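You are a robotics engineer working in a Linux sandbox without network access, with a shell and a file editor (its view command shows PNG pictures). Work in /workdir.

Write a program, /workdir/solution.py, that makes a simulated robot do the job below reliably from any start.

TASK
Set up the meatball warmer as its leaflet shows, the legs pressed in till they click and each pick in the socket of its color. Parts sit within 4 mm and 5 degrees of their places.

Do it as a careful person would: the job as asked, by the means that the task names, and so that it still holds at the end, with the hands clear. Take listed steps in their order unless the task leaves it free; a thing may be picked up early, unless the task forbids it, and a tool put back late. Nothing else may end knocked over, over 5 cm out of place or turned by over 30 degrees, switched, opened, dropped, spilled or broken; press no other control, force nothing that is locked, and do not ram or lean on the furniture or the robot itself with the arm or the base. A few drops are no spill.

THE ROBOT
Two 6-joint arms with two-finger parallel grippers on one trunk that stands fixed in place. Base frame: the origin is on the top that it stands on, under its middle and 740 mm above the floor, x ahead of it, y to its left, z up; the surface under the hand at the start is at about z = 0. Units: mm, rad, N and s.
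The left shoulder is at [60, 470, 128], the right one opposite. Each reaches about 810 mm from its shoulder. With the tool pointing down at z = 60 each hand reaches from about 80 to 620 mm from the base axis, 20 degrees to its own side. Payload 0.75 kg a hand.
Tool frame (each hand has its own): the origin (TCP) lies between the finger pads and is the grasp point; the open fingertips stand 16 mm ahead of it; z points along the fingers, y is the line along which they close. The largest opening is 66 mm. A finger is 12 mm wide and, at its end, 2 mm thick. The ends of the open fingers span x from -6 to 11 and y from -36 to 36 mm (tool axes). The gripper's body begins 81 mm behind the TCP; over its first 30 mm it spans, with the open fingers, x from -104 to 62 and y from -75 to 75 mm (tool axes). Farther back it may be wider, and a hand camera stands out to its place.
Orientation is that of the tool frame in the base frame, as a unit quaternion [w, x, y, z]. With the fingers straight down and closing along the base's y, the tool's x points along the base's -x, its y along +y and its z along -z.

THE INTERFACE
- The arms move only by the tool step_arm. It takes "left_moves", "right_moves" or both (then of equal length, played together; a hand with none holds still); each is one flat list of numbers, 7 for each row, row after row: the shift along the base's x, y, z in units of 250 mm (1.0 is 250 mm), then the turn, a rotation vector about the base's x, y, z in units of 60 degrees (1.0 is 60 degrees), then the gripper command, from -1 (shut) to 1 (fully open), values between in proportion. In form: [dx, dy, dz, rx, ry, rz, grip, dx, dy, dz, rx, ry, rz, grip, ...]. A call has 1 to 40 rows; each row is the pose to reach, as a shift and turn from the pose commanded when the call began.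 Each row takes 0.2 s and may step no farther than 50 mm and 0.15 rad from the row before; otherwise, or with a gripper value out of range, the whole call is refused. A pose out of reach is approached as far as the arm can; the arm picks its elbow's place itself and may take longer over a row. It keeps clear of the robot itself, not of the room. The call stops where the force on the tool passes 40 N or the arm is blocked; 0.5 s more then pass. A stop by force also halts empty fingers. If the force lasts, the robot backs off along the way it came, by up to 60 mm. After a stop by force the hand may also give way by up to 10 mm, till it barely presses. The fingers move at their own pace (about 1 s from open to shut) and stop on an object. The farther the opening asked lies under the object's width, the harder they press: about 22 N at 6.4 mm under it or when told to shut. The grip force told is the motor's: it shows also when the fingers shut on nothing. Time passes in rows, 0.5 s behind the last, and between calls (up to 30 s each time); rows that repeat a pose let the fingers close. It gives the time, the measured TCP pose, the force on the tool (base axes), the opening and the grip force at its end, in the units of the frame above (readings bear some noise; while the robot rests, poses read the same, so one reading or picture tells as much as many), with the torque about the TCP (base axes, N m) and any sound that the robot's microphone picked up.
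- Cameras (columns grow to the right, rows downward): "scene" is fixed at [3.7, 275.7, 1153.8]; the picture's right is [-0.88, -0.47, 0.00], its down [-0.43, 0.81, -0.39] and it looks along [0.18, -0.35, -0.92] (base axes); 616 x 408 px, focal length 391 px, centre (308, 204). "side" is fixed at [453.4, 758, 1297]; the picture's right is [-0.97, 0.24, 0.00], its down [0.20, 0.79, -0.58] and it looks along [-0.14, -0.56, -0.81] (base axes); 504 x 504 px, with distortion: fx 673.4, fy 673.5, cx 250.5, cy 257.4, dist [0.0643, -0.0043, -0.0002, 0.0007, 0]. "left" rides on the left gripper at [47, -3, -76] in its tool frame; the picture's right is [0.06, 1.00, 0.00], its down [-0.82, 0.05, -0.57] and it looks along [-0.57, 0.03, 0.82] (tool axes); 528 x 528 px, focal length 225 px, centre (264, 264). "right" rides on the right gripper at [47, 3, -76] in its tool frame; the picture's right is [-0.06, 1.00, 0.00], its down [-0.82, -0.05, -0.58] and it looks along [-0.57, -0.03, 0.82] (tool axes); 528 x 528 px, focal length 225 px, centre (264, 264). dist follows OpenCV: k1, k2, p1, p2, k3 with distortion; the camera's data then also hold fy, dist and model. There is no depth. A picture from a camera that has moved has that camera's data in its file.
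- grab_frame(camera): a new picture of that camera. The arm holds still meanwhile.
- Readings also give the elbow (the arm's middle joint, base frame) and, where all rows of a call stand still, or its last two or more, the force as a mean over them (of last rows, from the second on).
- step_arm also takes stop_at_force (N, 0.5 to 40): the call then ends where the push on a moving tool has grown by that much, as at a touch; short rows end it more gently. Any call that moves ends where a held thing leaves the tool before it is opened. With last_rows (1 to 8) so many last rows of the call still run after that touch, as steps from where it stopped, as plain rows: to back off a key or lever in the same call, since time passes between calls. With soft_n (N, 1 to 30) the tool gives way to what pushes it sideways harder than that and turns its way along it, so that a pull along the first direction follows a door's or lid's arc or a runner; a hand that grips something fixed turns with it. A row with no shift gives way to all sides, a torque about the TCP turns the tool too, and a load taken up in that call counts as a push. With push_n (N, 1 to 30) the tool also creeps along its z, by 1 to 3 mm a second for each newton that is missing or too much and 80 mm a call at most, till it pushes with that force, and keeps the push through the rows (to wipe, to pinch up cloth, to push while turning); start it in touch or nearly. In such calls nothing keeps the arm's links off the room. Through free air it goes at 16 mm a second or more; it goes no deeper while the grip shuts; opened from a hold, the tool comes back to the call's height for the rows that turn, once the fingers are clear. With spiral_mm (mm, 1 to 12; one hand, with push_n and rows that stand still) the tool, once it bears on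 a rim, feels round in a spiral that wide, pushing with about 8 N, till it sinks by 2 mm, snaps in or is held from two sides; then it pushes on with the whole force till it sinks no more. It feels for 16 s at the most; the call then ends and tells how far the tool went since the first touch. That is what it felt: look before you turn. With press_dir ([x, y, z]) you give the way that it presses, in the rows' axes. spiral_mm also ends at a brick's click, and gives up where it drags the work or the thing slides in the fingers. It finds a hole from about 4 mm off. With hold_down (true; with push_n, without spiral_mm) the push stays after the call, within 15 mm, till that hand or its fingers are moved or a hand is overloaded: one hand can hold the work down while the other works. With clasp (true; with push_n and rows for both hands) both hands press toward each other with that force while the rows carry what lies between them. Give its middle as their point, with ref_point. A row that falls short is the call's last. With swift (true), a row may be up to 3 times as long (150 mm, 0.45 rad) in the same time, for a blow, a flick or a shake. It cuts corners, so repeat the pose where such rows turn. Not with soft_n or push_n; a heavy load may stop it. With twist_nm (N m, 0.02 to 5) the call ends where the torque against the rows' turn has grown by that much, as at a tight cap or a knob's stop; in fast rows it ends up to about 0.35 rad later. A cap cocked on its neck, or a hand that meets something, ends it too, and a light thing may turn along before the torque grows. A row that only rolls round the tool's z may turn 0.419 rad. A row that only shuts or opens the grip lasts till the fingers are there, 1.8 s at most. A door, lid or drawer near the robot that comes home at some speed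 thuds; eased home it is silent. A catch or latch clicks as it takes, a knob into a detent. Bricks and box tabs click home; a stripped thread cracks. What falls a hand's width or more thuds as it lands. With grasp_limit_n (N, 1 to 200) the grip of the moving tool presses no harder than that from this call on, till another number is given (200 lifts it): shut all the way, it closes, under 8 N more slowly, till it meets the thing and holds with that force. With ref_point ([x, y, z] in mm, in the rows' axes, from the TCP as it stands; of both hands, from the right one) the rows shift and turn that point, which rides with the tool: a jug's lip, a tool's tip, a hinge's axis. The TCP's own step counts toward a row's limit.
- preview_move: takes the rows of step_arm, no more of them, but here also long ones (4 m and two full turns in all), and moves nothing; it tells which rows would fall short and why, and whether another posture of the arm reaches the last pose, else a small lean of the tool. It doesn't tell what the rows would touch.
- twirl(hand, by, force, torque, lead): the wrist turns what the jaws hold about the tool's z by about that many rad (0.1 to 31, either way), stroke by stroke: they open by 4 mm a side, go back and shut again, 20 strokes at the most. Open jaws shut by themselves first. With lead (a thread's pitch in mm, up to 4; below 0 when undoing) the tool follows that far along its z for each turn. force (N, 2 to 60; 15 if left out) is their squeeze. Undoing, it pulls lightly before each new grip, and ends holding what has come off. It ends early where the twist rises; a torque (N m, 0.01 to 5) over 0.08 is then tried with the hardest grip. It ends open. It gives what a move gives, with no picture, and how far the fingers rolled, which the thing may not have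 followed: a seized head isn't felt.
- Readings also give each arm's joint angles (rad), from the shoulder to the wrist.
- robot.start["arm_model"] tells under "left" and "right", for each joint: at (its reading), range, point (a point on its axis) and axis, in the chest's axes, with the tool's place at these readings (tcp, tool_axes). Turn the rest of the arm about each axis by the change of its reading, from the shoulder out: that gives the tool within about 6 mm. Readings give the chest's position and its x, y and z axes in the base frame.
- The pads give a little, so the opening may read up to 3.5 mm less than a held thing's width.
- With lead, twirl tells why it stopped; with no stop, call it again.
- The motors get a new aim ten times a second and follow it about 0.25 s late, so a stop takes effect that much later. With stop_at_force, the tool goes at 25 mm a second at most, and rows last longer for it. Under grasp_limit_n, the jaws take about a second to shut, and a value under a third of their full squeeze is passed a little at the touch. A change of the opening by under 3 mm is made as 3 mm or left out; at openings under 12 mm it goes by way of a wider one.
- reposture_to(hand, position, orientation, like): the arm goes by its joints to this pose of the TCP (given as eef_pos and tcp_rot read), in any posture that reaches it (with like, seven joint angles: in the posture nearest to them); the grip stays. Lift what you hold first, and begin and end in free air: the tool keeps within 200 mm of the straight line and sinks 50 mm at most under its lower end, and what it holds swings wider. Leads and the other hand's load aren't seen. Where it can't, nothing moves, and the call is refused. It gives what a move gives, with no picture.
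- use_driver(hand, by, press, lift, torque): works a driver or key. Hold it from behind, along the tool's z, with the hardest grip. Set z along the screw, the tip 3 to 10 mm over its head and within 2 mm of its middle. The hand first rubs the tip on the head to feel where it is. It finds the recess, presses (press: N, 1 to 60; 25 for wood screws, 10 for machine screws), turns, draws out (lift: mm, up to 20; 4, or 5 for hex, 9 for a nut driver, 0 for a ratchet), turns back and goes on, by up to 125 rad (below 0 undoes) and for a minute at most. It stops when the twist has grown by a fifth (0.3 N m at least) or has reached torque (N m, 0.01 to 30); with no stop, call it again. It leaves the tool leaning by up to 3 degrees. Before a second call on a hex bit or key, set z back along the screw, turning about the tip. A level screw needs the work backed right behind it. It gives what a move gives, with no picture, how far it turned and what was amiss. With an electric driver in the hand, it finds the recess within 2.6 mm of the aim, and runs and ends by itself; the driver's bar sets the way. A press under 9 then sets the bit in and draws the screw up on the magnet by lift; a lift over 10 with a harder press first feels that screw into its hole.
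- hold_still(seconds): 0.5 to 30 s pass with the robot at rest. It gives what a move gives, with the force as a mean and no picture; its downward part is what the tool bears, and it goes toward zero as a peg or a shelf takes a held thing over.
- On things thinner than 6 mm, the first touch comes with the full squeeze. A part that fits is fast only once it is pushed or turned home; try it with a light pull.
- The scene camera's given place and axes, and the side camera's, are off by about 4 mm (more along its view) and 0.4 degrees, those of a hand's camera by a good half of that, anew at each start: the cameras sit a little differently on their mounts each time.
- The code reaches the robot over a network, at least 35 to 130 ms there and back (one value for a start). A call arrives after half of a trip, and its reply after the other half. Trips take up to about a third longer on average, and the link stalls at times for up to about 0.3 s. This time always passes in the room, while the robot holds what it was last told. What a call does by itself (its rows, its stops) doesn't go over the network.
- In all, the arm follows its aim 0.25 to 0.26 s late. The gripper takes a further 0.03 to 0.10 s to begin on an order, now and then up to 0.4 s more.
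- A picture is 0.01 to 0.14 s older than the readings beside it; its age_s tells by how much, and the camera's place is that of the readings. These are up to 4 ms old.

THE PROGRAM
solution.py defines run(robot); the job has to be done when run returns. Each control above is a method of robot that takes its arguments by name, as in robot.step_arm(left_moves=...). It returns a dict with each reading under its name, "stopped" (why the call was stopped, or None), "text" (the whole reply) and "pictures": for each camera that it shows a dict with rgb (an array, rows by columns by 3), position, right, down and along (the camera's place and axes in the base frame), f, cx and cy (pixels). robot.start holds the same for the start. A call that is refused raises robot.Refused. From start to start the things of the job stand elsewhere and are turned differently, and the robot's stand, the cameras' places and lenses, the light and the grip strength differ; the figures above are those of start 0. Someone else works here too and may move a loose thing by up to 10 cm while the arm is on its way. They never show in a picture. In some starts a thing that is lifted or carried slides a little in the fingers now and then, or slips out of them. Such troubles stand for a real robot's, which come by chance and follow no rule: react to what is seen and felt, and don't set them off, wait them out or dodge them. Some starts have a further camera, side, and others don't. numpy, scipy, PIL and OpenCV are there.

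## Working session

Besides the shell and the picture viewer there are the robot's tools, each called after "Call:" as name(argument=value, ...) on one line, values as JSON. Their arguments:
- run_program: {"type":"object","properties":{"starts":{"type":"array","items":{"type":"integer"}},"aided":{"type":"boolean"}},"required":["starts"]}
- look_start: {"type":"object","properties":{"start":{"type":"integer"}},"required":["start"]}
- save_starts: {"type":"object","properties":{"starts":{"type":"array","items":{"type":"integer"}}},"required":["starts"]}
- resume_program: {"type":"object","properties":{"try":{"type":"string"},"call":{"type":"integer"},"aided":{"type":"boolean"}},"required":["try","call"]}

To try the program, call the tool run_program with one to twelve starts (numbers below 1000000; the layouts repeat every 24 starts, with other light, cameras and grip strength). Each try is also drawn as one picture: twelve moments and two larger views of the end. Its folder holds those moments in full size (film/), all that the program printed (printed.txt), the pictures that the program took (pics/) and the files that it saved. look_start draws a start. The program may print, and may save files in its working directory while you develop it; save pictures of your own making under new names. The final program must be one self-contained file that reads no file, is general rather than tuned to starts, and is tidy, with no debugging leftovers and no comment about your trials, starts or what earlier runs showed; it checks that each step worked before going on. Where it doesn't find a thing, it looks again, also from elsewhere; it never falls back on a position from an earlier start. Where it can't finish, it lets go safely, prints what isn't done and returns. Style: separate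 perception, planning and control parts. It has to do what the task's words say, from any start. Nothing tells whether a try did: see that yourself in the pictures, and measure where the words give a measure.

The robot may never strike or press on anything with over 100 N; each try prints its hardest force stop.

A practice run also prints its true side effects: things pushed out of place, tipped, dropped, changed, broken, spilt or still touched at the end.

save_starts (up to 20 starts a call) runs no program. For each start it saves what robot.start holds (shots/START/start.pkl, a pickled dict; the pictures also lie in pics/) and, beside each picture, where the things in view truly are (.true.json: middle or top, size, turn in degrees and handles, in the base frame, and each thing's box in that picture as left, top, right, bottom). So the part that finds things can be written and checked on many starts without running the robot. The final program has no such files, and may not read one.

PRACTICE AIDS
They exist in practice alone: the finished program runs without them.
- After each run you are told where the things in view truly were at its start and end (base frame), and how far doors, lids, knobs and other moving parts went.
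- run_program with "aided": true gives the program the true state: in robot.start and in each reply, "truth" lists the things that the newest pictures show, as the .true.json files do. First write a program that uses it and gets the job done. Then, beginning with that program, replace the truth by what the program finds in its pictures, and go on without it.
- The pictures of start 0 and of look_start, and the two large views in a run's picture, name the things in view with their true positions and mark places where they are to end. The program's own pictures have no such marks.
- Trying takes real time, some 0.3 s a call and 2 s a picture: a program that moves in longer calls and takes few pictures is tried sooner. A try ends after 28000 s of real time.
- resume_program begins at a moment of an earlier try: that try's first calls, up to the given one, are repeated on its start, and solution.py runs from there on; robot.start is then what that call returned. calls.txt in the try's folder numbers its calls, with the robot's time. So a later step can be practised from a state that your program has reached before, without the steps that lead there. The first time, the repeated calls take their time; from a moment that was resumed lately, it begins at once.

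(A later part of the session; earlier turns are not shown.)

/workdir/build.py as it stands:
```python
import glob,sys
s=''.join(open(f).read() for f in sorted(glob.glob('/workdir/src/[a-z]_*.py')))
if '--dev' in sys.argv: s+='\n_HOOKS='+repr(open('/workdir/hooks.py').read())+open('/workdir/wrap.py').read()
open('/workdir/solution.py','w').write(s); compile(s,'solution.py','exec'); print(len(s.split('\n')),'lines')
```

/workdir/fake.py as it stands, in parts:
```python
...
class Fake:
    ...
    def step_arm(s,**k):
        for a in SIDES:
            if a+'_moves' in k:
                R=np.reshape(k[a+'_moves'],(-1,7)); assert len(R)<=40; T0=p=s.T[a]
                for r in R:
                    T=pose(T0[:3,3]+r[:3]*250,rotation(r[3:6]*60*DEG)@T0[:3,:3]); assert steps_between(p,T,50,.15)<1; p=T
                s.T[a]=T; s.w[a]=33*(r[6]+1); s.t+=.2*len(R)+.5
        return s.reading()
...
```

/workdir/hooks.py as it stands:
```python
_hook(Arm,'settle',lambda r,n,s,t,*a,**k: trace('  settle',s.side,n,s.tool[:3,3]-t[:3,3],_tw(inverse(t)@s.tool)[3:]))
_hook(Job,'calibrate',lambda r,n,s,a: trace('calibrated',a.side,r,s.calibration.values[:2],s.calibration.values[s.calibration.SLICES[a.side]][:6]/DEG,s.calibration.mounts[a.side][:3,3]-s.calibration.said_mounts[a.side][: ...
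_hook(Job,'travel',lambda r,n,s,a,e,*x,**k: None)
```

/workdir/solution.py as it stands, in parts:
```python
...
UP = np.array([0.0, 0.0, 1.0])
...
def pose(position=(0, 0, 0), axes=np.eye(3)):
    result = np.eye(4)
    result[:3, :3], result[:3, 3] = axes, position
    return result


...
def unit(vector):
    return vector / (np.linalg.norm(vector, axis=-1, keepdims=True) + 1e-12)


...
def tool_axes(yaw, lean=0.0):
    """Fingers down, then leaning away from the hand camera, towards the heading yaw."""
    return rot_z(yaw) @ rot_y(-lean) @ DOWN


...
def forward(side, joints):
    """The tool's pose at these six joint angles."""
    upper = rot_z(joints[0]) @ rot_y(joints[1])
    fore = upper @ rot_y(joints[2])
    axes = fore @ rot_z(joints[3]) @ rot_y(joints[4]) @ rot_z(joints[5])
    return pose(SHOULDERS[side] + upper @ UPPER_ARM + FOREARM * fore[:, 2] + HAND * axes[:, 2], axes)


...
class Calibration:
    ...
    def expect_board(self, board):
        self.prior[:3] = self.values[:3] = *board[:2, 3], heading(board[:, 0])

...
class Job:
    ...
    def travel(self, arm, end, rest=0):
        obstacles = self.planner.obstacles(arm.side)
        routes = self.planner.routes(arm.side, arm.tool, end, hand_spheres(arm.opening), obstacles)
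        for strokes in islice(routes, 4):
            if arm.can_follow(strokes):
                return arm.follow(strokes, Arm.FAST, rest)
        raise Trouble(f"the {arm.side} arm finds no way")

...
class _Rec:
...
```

```bash
cd /workdir; cat > exp1.py <<'E'

def run(robot):
    rec=_Rec(robot); job=Job(rec); job.calibration.expect_board(pose([333,-50,0])); arm=job.arms['right']
    job.travel(arm,pose([300,-90,140],tool_axes(1.0,0.2)))
    out=open('out.txt','w'); u=np.array([np.cos(1.0),np.sin(1.0),0]); B=np.array([u,np.cross(UP,u),UP])
    def step(rows):
        r=rec.step_arm(right_moves=[float(x) for d in rows for x in [*(np.array(d)@B/250),0,0,0,1]]); return B@r['right_eef_pos']
    def series(name,calls,expect):
        P=np.array([step(c) for c in calls]); P=P-np.cumsum([c[-1] for c in calls],0); P=P[len(P)//4:]; P-=P.mean(0)
        print(name,'sd',P.std(0).round(2),file=out); print(np.round(P.T,1),file=out)
    line=lambda d,n:[np.array(d)*(k+1)/n for k in range(n)]
    series('tiny',[[[0.01,0,0]]]*16,0)
    d=np.array([2,1.5,-2.]); 
    step(line(d*3,3)); series('1 row',[[d]]*16,0)
    step(line(-d*5,3)); series('4 rows',[line(-d,4)]*16,0)
    step(line(d*5,3)); series('1 row + 4 hold',[[d]*5]*16,0)
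    step(line(-d*5,3)); series('small',[[-d/6]]*24,0)
    series('big',[line(-d*2,1)]*8,0)
    P=[]
    for k in range(12): step(line(-d*5,3)); P.append(step(line(d*5,5)))
    P=np.array(P); print('repeat',P.std(0),file=out); print(np.round((P-P.mean(0)).T,1),file=out)
    out.close(); _pk.dump(rec.log,open('log.pkl','wb'))
E
python3 build.py --dev; cat exp1.py >> solution.py
```

```text
1065 lines
```

Call:
run_program(starts=[0], aided=true)

```text
start 0: the program ran to its end; ended at 142 s after 126 calls; force stops 0; side effects: none; picture: runs/009_start0/film.png
truly, at the start (base frame, mm): candle cup middle [122.0, -248.0, 7.0], turned -115.0 degrees; tea light middle [393.0, -476.0, 21.0], turned -21.0 degrees; candle cup middle [309.0, -440.0, 17.0], turned 90.0 degrees; tea light middle [458.0, -472.0, 21.0], turned -166.0 degrees; pot ring middle [239.0, 340.0, 15.0], turned -67.0 degrees; small pot middle [434.0, 280.0, 45.0], turned -90.0 degrees; pot lid middle [314.0, 180.0, 31.0], turned 90.0 degrees; green pick middle [274.0, -322.0, 16.0], turned -101.0 degrees; white pick middle [314.0, -322.0, 16.0], turned -101.0 degrees; red pick middle [354.0, -322.0, 16.0], turned -101.0 degrees; orange pick middle [394.0, -322.0, 16.0], turned -101.0 degrees; blue pick middle [434.0, -322.0, 16.0], turned -101.0 degrees; yellow pick middle [474.0, -322.0, 16.0], turned -101.0 degrees; leg middle [219.0, -255.0, 46.0], turned 90.0 degrees; leg middle [219.0, -310.0, 46.0], turned 90.0 degrees; leg middle [219.0, -365.0, 46.0], turned 90.0 degrees
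truly, at the end (base frame, mm): candle cup middle [122.0, -248.0, 7.0], turned -115.0 degrees; tea light middle [393.0, -476.0, 21.0], turned -21.0 degrees; candle cup middle [309.0, -440.0, 17.0], turned 90.0 degrees; tea light middle [458.0, -472.0, 21.0], turned -166.0 degrees; pot ring middle [239.0, 340.0, 15.0], turned -67.0 degrees; small pot middle [434.0, 280.0, 45.0], turned -90.0 degrees; pot lid middle [314.0, 180.0, 31.0], turned 90.0 degrees; green pick middle [274.0, -322.0, 16.0], turned -101.0 degrees; white pick middle [314.0, -322.0, 16.0], turned -101.0 degrees; red pick middle [354.0, -322.0, 16.0], turned -101.0 degrees; orange pick middle [394.0, -322.0, 16.0], turned -101.0 degrees; blue pick middle [434.0, -322.0, 16.0], turned -101.0 degrees; yellow pick middle [474.0, -322.0, 16.0], turned -101.0 degrees; leg middle [219.0, -255.0, 46.0], turned 90.0 degrees; leg middle [219.0, -310.0, 46.0], turned 90.0 degrees; leg middle [219.0, -365.0, 46.0], turned 90.0 degrees
```

```bash
cd /workdir; cat runs/009_start0/out.txt
```

```text
tiny sd [0.1 0.2 0.1]
[[-0.2 -0.2 -0.2 -0.   0.  -0.1 -0.   0.1  0.1  0.1  0.2  0.2]
 [-0.6 -0.2 -0.1 -0.2 -0.1  0.   0.1  0.2  0.2  0.2  0.3  0.3]
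 [ 0.1  0.1  0.1  0.1  0.1 -0.1 -0.1 -0.1 -0.1 -0.1 -0.1 -0.1]]
1 row sd [0.6 0.5 0.5]
[[ 0.7  0.3 -0.7 -1.2  0.9  0.4  0.4 -0.3 -0.2 -0.1 -0.  -0.2]
 [-0.4  0.5  0.4 -0.8 -0.5 -0.   0.2  0.4  0.5 -0.2 -0.7  0.6]
 [-0.2  0.  -0.1  0.7  0.9  0.5 -0.1  0.1 -0.3 -0.5 -0.4 -1. ]]
4 rows sd [0.6 0.7 0.7]
[[-0.6  0.3 -1.3 -0.3 -0.5  0.4 -0.3 -0.   0.3  0.6  0.9  0.5]
 [-0.1  0.3  0.8  0.2 -0.4 -0.3  0.8  0.4  0.1  0.6 -1.6 -0.7]
 [-0.4  0.3 -1.2 -0.4 -0.7  0.1  1.2 -0.1 -0.4 -0.3  0.7  0.9]]
1 row + 4 hold sd [0.4 0.4 0.3]
[[ 0.1  0.1 -0.6 -0.2  0.2 -0.8 -0.2  0.1  0.3  0.8 -0.1  0.3]
 [ 0.2  0.2  0.3  1.   0.3 -0.1 -0.1 -0.2 -0.4 -0.7 -0.1 -0.5]
 [ 0.1 -0.6 -0.3  0.2 -0.3  0.2 -0.2  0.1  0.6  0.7  0.1 -0.3]]
small sd [0.3 0.4 0.4]
[[-0.4 -0.1  0.1  0.2 -0.4 -0.1 -0.7 -0.3 -0.1  0.1  0.1 -0.1  0.1 -0.   0.2  0.6  0.5  0.2]
 [-0.8 -0.6 -0.4 -0.1  0.2 -0.4 -0.4 -0.1 -0.5 -0.2  0.   0.4  0.1  0.2  0.4  0.6  0.6  0.8]
 [-0.  -0.3 -0.6  0.6 -0.6 -0.4 -0.1 -0.4 -0.3  0.1  0.   0.9  0.6  0.2 -0.  -0.2  0.3  0.4]]
big sd [0.6 0.8 0.5]
[[-0.1 -0.8  0.9  0.6 -0.  -0.6]
 [ 0.7  0.4  1.  -0.2 -1.2 -0.7]
 [-0.3 -0.7 -0.4  0.3  0.5  0.7]]
repeat [0.5 0.7 0.6]
[[-1.1  0.5  0.4  0.2 -0.2  0.3 -0.  -0.7  0.3  0.4  0.3 -0.4]
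 [-1.1 -0.4 -0.1 -0.  -0.3  0.3  1.3 -0.2 -0.8  0.9  0.4  0.1]
 [-0.8 -0.1  1.5 -0.2  0.   0.4 -0.6  0.  -0.3  0.   0.3 -0.2]]
```

```bash
cd /workdir; cat > exp1.py <<'E'

def run(robot):
    rec=_Rec(robot); job=Job(rec); job.calibration.expect_board(pose([333,-50,0])); arm=job.arms['right']
    job.travel(arm,pose([280,-130,190],tool_axes(1.0,0.3)))
    out=open('out.txt','w'); u=np.array([np.cos(1.0),np.sin(1.0),0]); B=np.array([u,np.cross(UP,u),UP])
    def step(rows):
        r=rec.step_arm(right_moves=[float(x) for d in rows for x in [*(np.array(d)@B/250),0,0,0,1]])
        return np.r_[B@r['right_eef_pos'],B@forward('right',np.array(r['right_joint angles'])[[0,1,3,4,5,6]])[:3,3]]
    line=lambda d,n:[np.array(d)*(k+1)/n for k in range(n)]
    d=unit(np.array([1.,1.5,-2.]))
    def series(name,group,n=24):
        step(line(d*20,3)); P=[]
        for k in range(n): P.append([step(c) for c in group])
        P=np.array(P)[3:]; t=np.arange(len(P))
        for g in range(len(group)):
            Q=P[:,g]; Q=Q-np.polyval(np.polyfit(t,Q,2),t[:,None])
            print(name,g,'pose sd',Q[:,:3].std(0).round(2).tolist(),'common',np.sqrt(np.abs((Q[:,:3]*Q[:,3:]).mean(0))).round(2).tolist(),'lag1',round(float((Q[1:]*Q[:-1]).sum()/(Q*Q).sum()),2),file=out)
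        step(line(-d*20-n*sum(c[-1] for c in group),8))
    for s in (0.15,0.4,1,3): series('size %s'%s,[[d*s]])
    series('3+hold',[[d*3]*4])
    series('3+tiny rows',[[d*(3+.03*k) for k in range(4)]])
    series('3 then tiny call',[[d*3],[d*.03]])
    series('3 in 15 rows',[line(d*3,15)],18)
    out.close(); _pk.dump(rec.log,open('log.pkl','wb'))
E
python3 build.py --dev; cat exp1.py >> solution.py
```

```text
1065 lines
```

Call:
run_program(starts=[0,1], aided=true)

```text
start 0: the program ran to its end; ended at 278 s after 228 calls; force stops 0; side effects: none; picture: runs/010_start0/film.png
truly, at the start (base frame, mm): candle cup middle [122.0, -248.0, 7.0], turned -115.0 degrees; tea light middle [393.0, -476.0, 21.0], turned -21.0 degrees; candle cup middle [309.0, -440.0, 17.0], turned 90.0 degrees; tea light middle [458.0, -472.0, 21.0], turned -166.0 degrees; pot ring middle [239.0, 340.0, 15.0], turned -67.0 degrees; small pot middle [434.0, 280.0, 45.0], turned -90.0 degrees; pot lid middle [314.0, 180.0, 31.0], turned 90.0 degrees; green pick middle [274.0, -322.0, 16.0], turned -101.0 degrees; white pick middle [314.0, -322.0, 16.0], turned -101.0 degrees; red pick middle [354.0, -322.0, 16.0], turned -101.0 degrees; orange pick middle [394.0, -322.0, 16.0], turned -101.0 degrees; blue pick middle [434.0, -322.0, 16.0], turned -101.0 degrees; yellow pick middle [474.0, -322.0, 16.0], turned -101.0 degrees; leg middle [219.0, -255.0, 46.0], turned 90.0 degrees; leg middle [219.0, -310.0, 46.0], turned 90.0 degrees; leg middle [219.0, -365.0, 46.0], turned 90.0 degrees
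truly, at the end (base frame, mm): candle cup middle [122.0, -248.0, 7.0], turned -115.0 degrees; tea light middle [393.0, -476.0, 21.0], turned -21.0 degrees; candle cup middle [309.0, -440.0, 17.0], turned 90.0 degrees; tea light middle [458.0, -472.0, 21.0], turned -166.0 degrees; pot ring middle [239.0, 340.0, 15.0], turned -67.0 degrees; small pot middle [434.0, 280.0, 45.0], turned -90.0 degrees; pot lid middle [314.0, 180.0, 31.0], turned 90.0 degrees; green pick middle [274.0, -322.0, 16.0], turned -101.0 degrees; white pick middle [314.0, -322.0, 16.0], turned -101.0 degrees; red pick middle [354.0, -322.0, 16.0], turned -101.0 degrees; orange pick middle [394.0, -322.0, 16.0], turned -101.0 degrees; blue pick middle [434.0, -322.0, 16.0], turned -101.0 degrees; yellow pick middle [474.0, -322.0, 16.0], turned -101.0 degrees; leg middle [219.0, -255.0, 46.0], turned 90.0 degrees; leg middle [219.0, -310.0, 46.0], turned 90.0 degrees; leg middle [219.0, -365.0, 46.0], turned 90.0 degrees

start 1: the program ran to its end; ended at 280 s after 228 calls; force stops 0; side effects: none; picture: runs/010_start1/film.png
truly, at the start (base frame, mm): candle cup middle [215.0, -489.0, 14.0], turned 105.0 degrees; tea light middle [384.0, -440.0, 21.0], turned 90.0 degrees; candle cup middle [309.0, -440.0, 17.0], turned 90.0 degrees; tea light middle [456.0, -440.0, 21.0], turned 90.0 degrees; pot ring middle [233.0, 342.0, 15.0], turned -82.0 degrees; small pot middle [402.0, 338.0, 45.0], turned -82.0 degrees; pot lid middle [298.0, 222.0, 31.0], turned 98.0 degrees; green pick middle [274.0, -323.0, 16.0], turned -103.0 degrees; white pick middle [314.0, -323.0, 16.0], turned -103.0 degrees; red pick middle [354.0, -323.0, 16.0], turned -103.0 degrees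; orange pick middle [394.0, -323.0, 16.0], turned -103.0 degrees; blue pick middle [434.0, -323.0, 16.0], turned -103.0 degrees; yellow pick middle [474.0, -323.0, 16.0], turned -103.0 degrees; leg middle [219.0, -255.0, 46.0], turned 90.0 degrees; leg middle [219.0, -310.0, 46.0], turned 90.0 degrees; leg middle [219.0, -365.0, 46.0], turned 90.0 degrees
truly, at the end (base frame, mm): candle cup middle [215.0, -489.0, 14.0], turned 105.0 degrees; tea light middle [384.0, -440.0, 21.0], turned 90.0 degrees; candle cup middle [309.0, -440.0, 17.0], turned 90.0 degrees; tea light middle [456.0, -440.0, 21.0], turned 90.0 degrees; pot ring middle [233.0, 342.0, 15.0], turned -82.0 degrees; small pot middle [402.0, 338.0, 45.0], turned -82.0 degrees; pot lid middle [298.0, 222.0, 31.0], turned 98.0 degrees; green pick middle [274.0, -323.0, 16.0], turned -103.0 degrees; white pick middle [314.0, -323.0, 16.0], turned -103.0 degrees; red pick middle [354.0, -323.0, 16.0], turned -103.0 degrees; orange pick middle [394.0, -323.0, 16.0], turned -103.0 degrees; blue pick middle [434.0, -323.0, 16.0], turned -103.0 degrees; yellow pick middle [474.0, -323.0, 16.0], turned -103.0 degrees; leg middle [219.0, -255.0, 46.0], turned 90.0 degrees; leg middle [219.0, -310.0, 46.0], turned 90.0 degrees; leg middle [219.0, -365.0, 46.0], turned 90.0 degrees
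```

```bash
cd /workdir; cat runs/010_start*/out.txt
```

```text
size 0.15 0 pose sd [0.18, 0.08, 0.28] common [0.15, 0.03, 0.3] lag1 0.37
size 0.4 0 pose sd [0.23, 0.34, 0.25] common [0.2, 0.36, 0.24] lag1 0.31
size 1 0 pose sd [0.23, 0.36, 0.4] common [0.24, 0.31, 0.42] lag1 -0.07
size 3 0 pose sd [0.31, 0.39, 0.57] common [0.32, 0.39, 0.5] lag1 0.06
3+hold 0 pose sd [0.27, 0.36, 0.52] common [0.28, 0.39, 0.52] lag1 0.14
3+tiny rows 0 pose sd [0.18, 0.39, 0.54] common [0.13, 0.4, 0.47] lag1 0.19
3 then tiny call 0 pose sd [0.3, 0.45, 0.51] common [0.27, 0.37, 0.49] lag1 0.02
3 then tiny call 1 pose sd [0.28, 0.43, 0.55] common [0.26, 0.34, 0.52] lag1 0.02
3 in 15 rows 0 pose sd [0.26, 0.3, 0.64] common [0.26, 0.31, 0.62] lag1 0.09
size 0.15 0 pose sd [0.14, 0.09, 0.13] common [0.03, 0.07, 0.09] lag1 0.34
size 0.4 0 pose sd [0.25, 0.22, 0.36] common [0.22, 0.24, 0.3] lag1 0.28
size 1 0 pose sd [0.18, 0.35, 0.26] common [0.19, 0.36, 0.21] lag1 -0.09
size 3 0 pose sd [0.24, 0.44, 0.35] common [0.18, 0.49, 0.36] lag1 0.16
3+hold 0 pose sd [0.23, 0.44, 0.36] common [0.2, 0.42, 0.33] lag1 0.0
3+tiny rows 0 pose sd [0.22, 0.29, 0.36] common [0.17, 0.3, 0.31] lag1 -0.04
3 then tiny call 0 pose sd [0.23, 0.24, 0.53] common [0.22, 0.22, 0.52] lag1 0.02
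3 then tiny call 1 pose sd [0.2, 0.24, 0.46] common [0.18, 0.23, 0.46] lag1 -0.09
3 in 15 rows 0 pose sd [0.2, 0.31, 0.5] common [0.18, 0.27, 0.39] lag1 0.03
```

```bash
cd /workdir; ls; wc -l src/*.py
```

```text
ba.py
ba2.py
ba3.py
build.py
dev.py
dims.py
edge.py
exp1.py
fake.py
fing.py
hooks.py
kfit.py
kfit2.py
kin.py
lib0.py
pics
plot.py
runs
shots
solution.py
src
start0
t1.py
t2.py
t3.py
t4.py
t5.py
t6.py
t7.py
tmp
tools.py
vis.py
wrap.py
  179 src/a_geometry.py
  208 src/b_shapes.py
  282 src/c_vision.py
   48 src/d_scene.py
  101 src/e_planning.py
  110 src/f_control.py
   87 src/g_job.py
 1015 total
```

```bash
cd /workdir; cat src/a_geometry.py src/b_shapes.py
```

```text
"""Sets up the meatball warmer: cups, tea lights, legs, ring, pot, lid and picks, in that order.

Both arms are first calibrated against the warmer's board. Every part is then found by fitting a
model of its edges to the hand cameras' pictures, taken with a planned grasp, measured again in
the fingers, set into its place and checked there.

Lengths are in mm. A pose is a 4 x 4 matrix; a twist is a shift followed by a rotation vector.
"""
from copy import copy
from dataclasses import dataclass, field
from functools import cached_property
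from itertools import islice, product

import cv2
import numpy as np
from scipy.optimize import least_squares, linear_sum_assignment
from scipy.spatial.transform import Rotation

# --------------------------------------------------------------------------------------------
# Geometry and kinematics
# --------------------------------------------------------------------------------------------

DEG = np.pi / 180
UP = np.array([0.0, 0.0, 1.0])
DOWN = np.diag([-1.0, 1.0, -1.0])


def rot_x(angle):
    c, s = np.cos(angle), np.sin(angle)
    return np.array([[1.0, 0, 0], [0, c, -s], [0, s, c]])


def rot_y(angle):
    c, s = np.cos(angle), np.sin(angle)
    return np.array([[c, 0, s], [0, 1.0, 0], [-s, 0, c]])


def rot_z(angle):
    c, s = np.cos(angle), np.sin(angle)
    return np.array([[c, -s, 0], [s, c, 0], [0, 0, 1.0]])


def rotation(vector):
    return cv2.Rodrigues(np.array(vector, float))[0]


def rotation_vector(matrix):
    return Rotation.from_matrix(matrix).as_rotvec()


def pose(position=(0, 0, 0), axes=np.eye(3)):
    result = np.eye(4)
    result[:3, :3], result[:3, 3] = axes, position
    return result


def inverse(frame):
    return pose(-frame[:3, 3] @ frame[:3, :3], frame[:3, :3].T)


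def apply(frame, points):
    return np.asarray(points, float) @ frame[:3, :3].T + frame[:3, 3]


def from_twist(twist):
    return pose(twist[:3], rotation(twist[3:]))


def to_twist(frame):
    return np.r_[frame[:3, 3], rotation_vector(frame[:3, :3])]


def shifted(frame, shift):
    return pose(frame[:3, 3] + shift, frame[:3, :3])


def raised(frame, height):
    return shifted(frame, UP * height)


def turned(frame, angle):
    """The frame turned about its own z."""
    return frame @ pose(axes=rot_z(angle))


def unit(vector):
    return vector / (np.linalg.norm(vector, axis=-1, keepdims=True) + 1e-12)


def wrap(angle, period=2 * np.pi):
    return (angle + period / 2) % period - period / 2


def heading(vector):
    return np.arctan2(vector[1], vector[0])


def tilt_of(frame):
    return np.arccos(np.clip(frame[2, 2], -1, 1))


def swing(start, end):
    """The smallest rotation that takes one direction into another."""
    axis = np.cross(start, end)
    return rotation(unit(axis) * np.arctan2(np.linalg.norm(axis), start @ end))


def levelled(frame):
    return pose(frame[:3, 3], swing(frame[:3, 2], UP) @ frame[:3, :3])


def flat_distance(a, b):
    return np.linalg.norm(a[:2, 3] - b[:2, 3])


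def tool_axes(yaw, lean=0.0):
    """Fingers down, then leaning away from the hand camera, towards the heading yaw."""
    return rot_z(yaw) @ rot_y(-lean) @ DOWN


SHOULDERS = {"left": np.array([60.0, 470, 128]), "right": np.array([60.0, -470, 128])}
UPPER_ARM = np.array([60.0, 0, 300])
FOREARM, HAND = 300.0, 199.8
MAX_OPENING = 66.0
# Narrower than the true ranges: clear of the stops, the stretched elbow and the straight wrist.
JOINT_LOW = np.array([-1.6, -1.7, 0.45, -2.9, 0.25, -2.95])
JOINT_HIGH = np.array([1.6, 1.15, 3.0, 2.9, 2.1, 2.95])


def forward(side, joints):
    """The tool's pose at these six joint angles."""
    upper = rot_z(joints[0]) @ rot_y(joints[1])
    fore = upper @ rot_y(joints[2])
    axes = fore @ rot_z(joints[3]) @ rot_y(joints[4]) @ rot_z(joints[5])
    return pose(SHOULDERS[side] + upper @ UPPER_ARM + FOREARM * fore[:, 2] + HAND * axes[:, 2], axes)


def solve_joints(side, tool):
    """Joint angles for a tool pose, elbow up; the arm is stretched where the pose is too far."""
    wrist = tool[:3, 3] - HAND * tool[:3, 2] - SHOULDERS[side]
    upper, kink = np.linalg.norm(UPPER_ARM), np.arctan2(UPPER_ARM[0], UPPER_ARM[2])
    bend = np.arccos(np.clip((wrist @ wrist - upper**2 - FOREARM**2) / (2 * upper * FOREARM), -1, 1))
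    waist = heading(wrist)
    shoulder = (np.arctan2(np.hypot(wrist[0], wrist[1]), wrist[2]) - kink
                - np.arctan2(FOREARM * np.sin(bend), upper + FOREARM * np.cos(bend)))
    rest = (rot_z(waist) @ rot_y(shoulder + bend + kink)).T @ tool[:3, :3]
    return np.array([waist, shoulder, bend + kink, heading(rest[:, 2]),
                     np.arccos(np.clip(rest[2, 2], -1, 1)), np.arctan2(rest[2, 1], -rest[2, 0])])


def joint_room(joints):
    """How far the joints are from the nearest of their limits; below zero, beyond one."""
    return min((joints - JOINT_LOW).min(), (JOINT_HIGH - joints).min())


def forearm_frame(side, joints):
    """A frame at the elbow whose z runs along the forearm."""
    upper = rot_z(joints[0]) @ rot_y(joints[1])
    return pose(SHOULDERS[side] + upper @ UPPER_ARM, upper @ rot_y(joints[2]))


def straight(start, end):
    """A stroke: a pose for each share of the way, from 0 to 1."""
    turn = rotation_vector(end[:3, :3] @ start[:3, :3].T)
    return lambda share: pose(start[:3, 3] + share * (end[:3, 3] - start[:3, 3]),
                              rotation(share * turn) @ start[:3, :3])


def steps_between(a, b, shift, turn):
    """How many steps of this size it takes from one pose to another."""
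    angle = np.arccos(np.clip((np.sum(a[:3, :3] * b[:3, :3]) - 1) / 2, -1, 1))
    return max(np.linalg.norm(a[:3, 3] - b[:3, 3]) / shift, angle / turn)


def waypoints(stroke, shift, turn):
    """Poses along a stroke that begin and end gently and lie no farther apart than given."""
    rough = [stroke(share) for share in np.linspace(0, 1, 7)]
    count = int(np.ceil(9 * max(steps_between(a, b, shift, turn) for a, b in zip(rough, rough[1:])) - 1e-3))
    return [stroke(share**2 * (3 - 2 * share)) for share in np.linspace(0, 1, count + 1)[1:]]


# --------------------------------------------------------------------------------------------
# Perception: models of the parts
# --------------------------------------------------------------------------------------------

def edge_circle(x, y, z, radius, contrast=0):
    """Edge samples (point, tangent, contrast); contrast is 1 if brighter inside, -1 if darker."""
    count = int(np.clip(radius * 2.2, 8, 64))
    angle = (np.arange(count) + 0.5) * 2 * np.pi / count
    c, s, zero = np.cos(angle), np.sin(angle), np.zeros(count)
    return np.c_[x + radius * c, y + radius * s, zero + z, -s, c, zero, zero + contrast]


def edge_line(start, end, count=None):
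    start, end = np.array(start, float), np.array(end, float)
    count = count or int(np.clip(np.linalg.norm(end - start) / 3.5, 2, 20))
    along = (np.arange(count)[:, None] + 0.5) / count
    return np.c_[start + along * (end - start), np.tile(unit(end - start), (count, 1)), np.zeros(count)]


def disc_points(z, radii, count=12):
    angle = np.arange(count) * 2 * np.pi / count
    return np.vstack([np.c_[r * np.cos(angle + k), r * np.sin(angle + k), np.full(count, z)]
                      for k, r in enumerate(radii)])


def spread_round(radius, count):
    return [radius * rot_z(2 * np.pi * k / count)[:2, 0] for k in range(count)]


@dataclass(eq=False)
class Shape:
    """A rigid thing as the cameras see it, in its own frame."""
    lines: list = field(default_factory=list)   # edge samples that don't depend on the viewpoint
    tubes: list = field(default_factory=list)   # upright: x, y, inner and outer radius, bottom, top
    boxes: list = field(default_factory=list)   # lowest and highest corner

    def edges(self, eye):
        """The edge samples that can be seen from a point."""
        samples = list(self.lines)
        for tube in self.tubes:
            samples += self._flanks(tube, eye)
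        for low, high in self.boxes:
            samples += self._box_edges(np.array(low, float), np.array(high, float), eye)
        samples = np.vstack(samples)
        return samples[~self.hides(samples[:, :3], eye)]

    def hides(self, points, eye, slack=0.35):
        """Which points the thing covers, seen from the eye."""
        hidden = np.zeros(len(points), bool)
        rays = eye - points + 1e-9
        for x, y, inner, outer, bottom, top in self.tubes:
            ends = (np.array([[bottom + slack], [top - slack]]) - points[:, 2]) / rays[:, 2]
            enter, leave = np.sort(np.clip(ends, 0, 1), axis=0)
            offset, flat = points[:, :2] - [x, y], rays[:, :2]
            nearest = np.clip(-(offset * flat).sum(1) / (flat * flat).sum(1), enter, leave)
            near, first, last = (np.linalg.norm(offset + t[:, None] * flat, axis=1)
                                 for t in (nearest, enter, leave))
            through_wall = np.maximum(first, last) > inner + slack if inner else True
            hidden |= (leave > enter) & (near < outer - slack) & through_wall
        for low, high in self.boxes:
            a, b = (np.add(low, slack) - points) / rays, (np.subtract(high, slack) - points) / rays
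            hidden |= np.maximum(np.minimum(a, b).max(1), 0) < np.minimum(np.maximum(a, b).min(1), 1)
        return hidden

    def distance(self, points):
        """How far each point is from the thing; below zero inside it."""
        gaps = []
        for x, y, inner, outer, bottom, top in self.tubes:
            radius = np.hypot(points[:, 0] - x, points[:, 1] - y)
            gaps.append([np.maximum(radius - outer, inner - radius if inner else -outer),
                         np.maximum(bottom - points[:, 2], points[:, 2] - top), np.full(len(points), -1e3)])
        for low, high in self.boxes:
            gaps.append(np.maximum(low - points, points - high).T)
        gaps = np.array(gaps)
        return (np.sqrt((np.maximum(gaps, 0)**2).sum(1)) + np.minimum(gaps.max(1), 0)).min(0)

    @cached_property
    def skin(self):
        """Points spread over the thing's outside."""
        points = [edge_circle(x, y, z, outer)[::2, :3] for x, y, _, outer, bottom, top in self.tubes
                  for z in np.linspace(bottom, top, 2 + int((top - bottom) / 25))]
        for low, high in self.boxes:
            points.append(list(product(*(np.linspace(a, b, 3) for a, b in zip(low, high)))))
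        return np.vstack(points)

    @cached_property
    def centre(self):
        return (self.skin.min(0) + self.skin.max(0)) / 2

    @cached_property
    def radius(self):
        return np.linalg.norm(self.skin - self.centre, axis=1).max()

    @staticmethod
    def _flanks(tube, eye):
        x, y, _, radius, bottom, top = tube
        offset = eye[:2] - [x, y]
        distance = np.linalg.norm(offset)
        if top - bottom < 8 or distance < 1.3 * radius:
            return []
        angles = heading(offset) + np.arccos(radius / distance) * np.array([-1, 1])
        return [edge_line([*foot, bottom + 1], [*foot, top - 1])
                for foot in np.c_[x + radius * np.cos(angles), y + radius * np.sin(angles)]]

    @staticmethod
    def _box_edges(low, high, eye):
        lines = []
        facing, corner = np.array([eye < low, eye > high]), np.array([low, high])
        for along, a, b in ((0, 1, 2), (1, 2, 0), (2, 0, 1)):
            for i, j in ((0, 0), (0, 1), (1, 0), (1, 1)):
                if facing[i, a] != facing[j, b]:
                    ends = corner.copy()
                    ends[:, a], ends[:, b] = corner[i, a], corner[j, b]
                    lines.append(edge_line(*ends))
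        return lines


def finger_shape(opening):
    """The outlines of both fingertips, in the tool's frame."""
    lines = []
    for side in (-1, 1):
        tip, toe, heel, back = (np.array([[8.6, 1.5, 16.05], [-1.4, 0, 16.2], [-26.3, 6.9, -52.3],
                                          [15.5, 17.7, -19.7]]) + [0, opening / 2, 0]) * [1, side, 1]
        end = np.array([tip[0], toe[1], tip[2]])
        lines += [edge_line(toe + 0.05 * (heel - toe), toe + 0.8 * (heel - toe)),
                  edge_line(tip + 0.08 * (back - tip), back, 20),
                  edge_line(end + 0.15 * (toe - end), toe + 0.15 * (end - toe), 6)]
    return Shape(lines)


def hand_shape(opening):
    """Boxes round the fingers, the gripper's body, its camera and the wrist."""
    boxes = [((-25, -75, -105), (30, 75, -75)), ((30, -25, -100), (62, 25, -66)),
             ((-108, -25, -140), (-25, 25, -95)), ((-32, -32, -230), (32, 32, -105))]
    for front, back in ((0, 7), (7, 18), (18, 36), (36, 62), (62, 91)):
        low, high = max(-1.4 - 0.37 * back, -30), min(8.6 + 0.2 * back, 26)
        inside, outside = opening / 2, opening / 2 + min(1.5 + 0.45 * back, 24)
        boxes += [((low, inside, 16.2 - back), (high, outside, 16.2 - front)),
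                  ((low, -outside, 16.2 - back), (high, -inside, 16.2 - front))]
    return Shape(boxes=boxes)


def hand_spheres(opening):
    """Spheres (x, y, z, radius) that fill the hand, its bulky end with room to spare."""
    spheres = [[x, y, -92, 24] for x in (-10, 15) for y in (-58, -25, 25, 58)]
    spheres += [[50, -10, -80, 24], [50, 10, -80, 24], [-84, 0, -122, 34], [-45, 0, -122, 34]]
    spheres += [[0, 0, z, 40] for z in (-140, -180, -215)]
    for back in (1, 3.5, 7, 11, 16, 23, 32, 43, 56, 72):
        radius = min(0.75 + 0.24 * back, 12)
        across = np.linspace(-1.6 - 0.37 * back + radius, 8.8 + 0.2 * back - radius, 3)
        spheres += [[x, side * (opening / 2 + radius), 16.2 - back, radius] for x in across for side in (-1, 1)]
    return np.array(spheres)


# The board's frame: on the table under its middle, x away from the lettering.
BOARD_HALF, BOARD_TOP = np.array([89.8, 134.8]), 20.0
CUP_SEATS = [np.array([8.0, y]) for y in (27, -27)]
LEG_SEATS, LEG_SOCKET_TOP = spread_round(66, 3), 34.4
PICK_SEATS, PICK_SOCKET_TOP = [np.array([x, y]) for y in (-115.0, 115.0) for x in (55, 0, -55)], 48.5


def board_shape():
    corners = [[*(BOARD_HALF * sign), BOARD_TOP] for sign in ((1, 1), (-1, 1), (-1, -1), (1, -1))]
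    shape = Shape([edge_line(corners[k - 1], corners[k]) for k in range(4)])
    for seat in CUP_SEATS:
        shape.lines += [edge_circle(*seat, 24.3, 26.45, 1)[::2], edge_circle(*seat, 24.3, 24.4, -1)[::2]]
    for seat in LEG_SEATS:
        shape.lines += [edge_circle(*seat, LEG_SOCKET_TOP, 9.3, 1), edge_circle(*seat, 33.5, 4.7, -1)]
        shape.tubes.append((*seat, 4.7, 9.3, 27, LEG_SOCKET_TOP))
    for seat in PICK_SEATS:
        shape.lines += [edge_circle(*seat, PICK_SOCKET_TOP, 8.4), edge_circle(*seat, 46.4, 2.3, -1)]
        shape.tubes.append((*seat, 5.5, 8.4, BOARD_TOP, PICK_SOCKET_TOP))
    return shape


BOARD = board_shape()

TRAY_HALF, TRAY_TOP = np.array([164.0, 128.8]), 10.0
TRAY = Shape([edge_line([*(TRAY_HALF * a), TRAY_TOP], [*(TRAY_HALF * b), TRAY_TOP], 40)
              for a, b in (((1, 1), (-1, 1)), ((-1, 1), (-1, -1)), ((-1, -1), (1, -1)))])

CUP = Shape([edge_circle(0, 0, z, radius) for z, radius in ((13.6, 22.7), (13.3, 20.6), (4.3, 19.9), (0.3, 22.7))],
            [(0, 0, 19.9, 22.8, 6, 13.5), (0, 0, 19.9, 22.8, 0, 7), (0, 0, 0, 22.8, 0, 4.2)])
TEA_LIGHT = Shape([edge_circle(0, 0, 20.6, 18.9, 1), edge_circle(0, 0, 0, 18.9)], [(0, 0, 0, 18.9, 0, 20.6)])
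LEG = Shape([edge_circle(0, 0, z, radius) for z, radius in ((70.6, 2), (62.5, 7.4), (10.5, 7.4))],
            [(0, 0, 0, 3.3, 61, 70), (0, 0, 0, 7.4, 10.5, 62.5), (0, 0, 0, 4.2, 0, 11)])
LID = Shape([edge_circle(0, 0, z, radius) for z, radius in ((9.1, 58.85), (42.4, 12), (30.3, 13.8))],
            [(0, 0, 0, 13.8, 30, 40.5), (0, 0, 0, 58.5, 7, 9), (0, 0, 0, 53, 0, 7), (0, 0, 0, 42, 9, 15),
             (0, 0, 0, 24, 15, 21)])
POT = Shape([edge_circle(0, 0, 69.2, 57.5, 1), edge_circle(0, 0, 69.2, 55, -1), edge_circle(0, 0, 9.7, 56.9)],
            [(0, 0, 55, 57.8, 10, 69), (0, 0, 0, 56.8, 9.7, 12), (0, 0, 0, 41, 0, 7)],
            [((57, -15.6, 51), (77.8, 15.6, 60)), ((-77.8, -15.6, 51), (-57, 15.6, 60))])
PICK = Shape([], [(0, 0, 0, 1.6, 2, 76)], [((-5.75, -5.75, 75), (5.75, 5.75, 124.3))])


def ring_shape():
    shape = Shape([edge_circle(0, 0, z, radius) for z, radius in ((9, 60.25), (9, 43.8), (1.9, 42.4), (0, 60.25))],
                  [(0, 0, 42.4, 60.2, 0, 7.5)])
    for lug in LEG_SEATS:
        rim = edge_circle(*lug, 8.8, 10.3)
        shape.lines += [rim[np.linalg.norm(rim[:, :2], axis=1) > 61], edge_circle(*lug, 8.8, 5.7)]
        shape.tubes.append((*lug, 4.2, 10.3, 0, 7.5))
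    return shape


RING = ring_shape()
```

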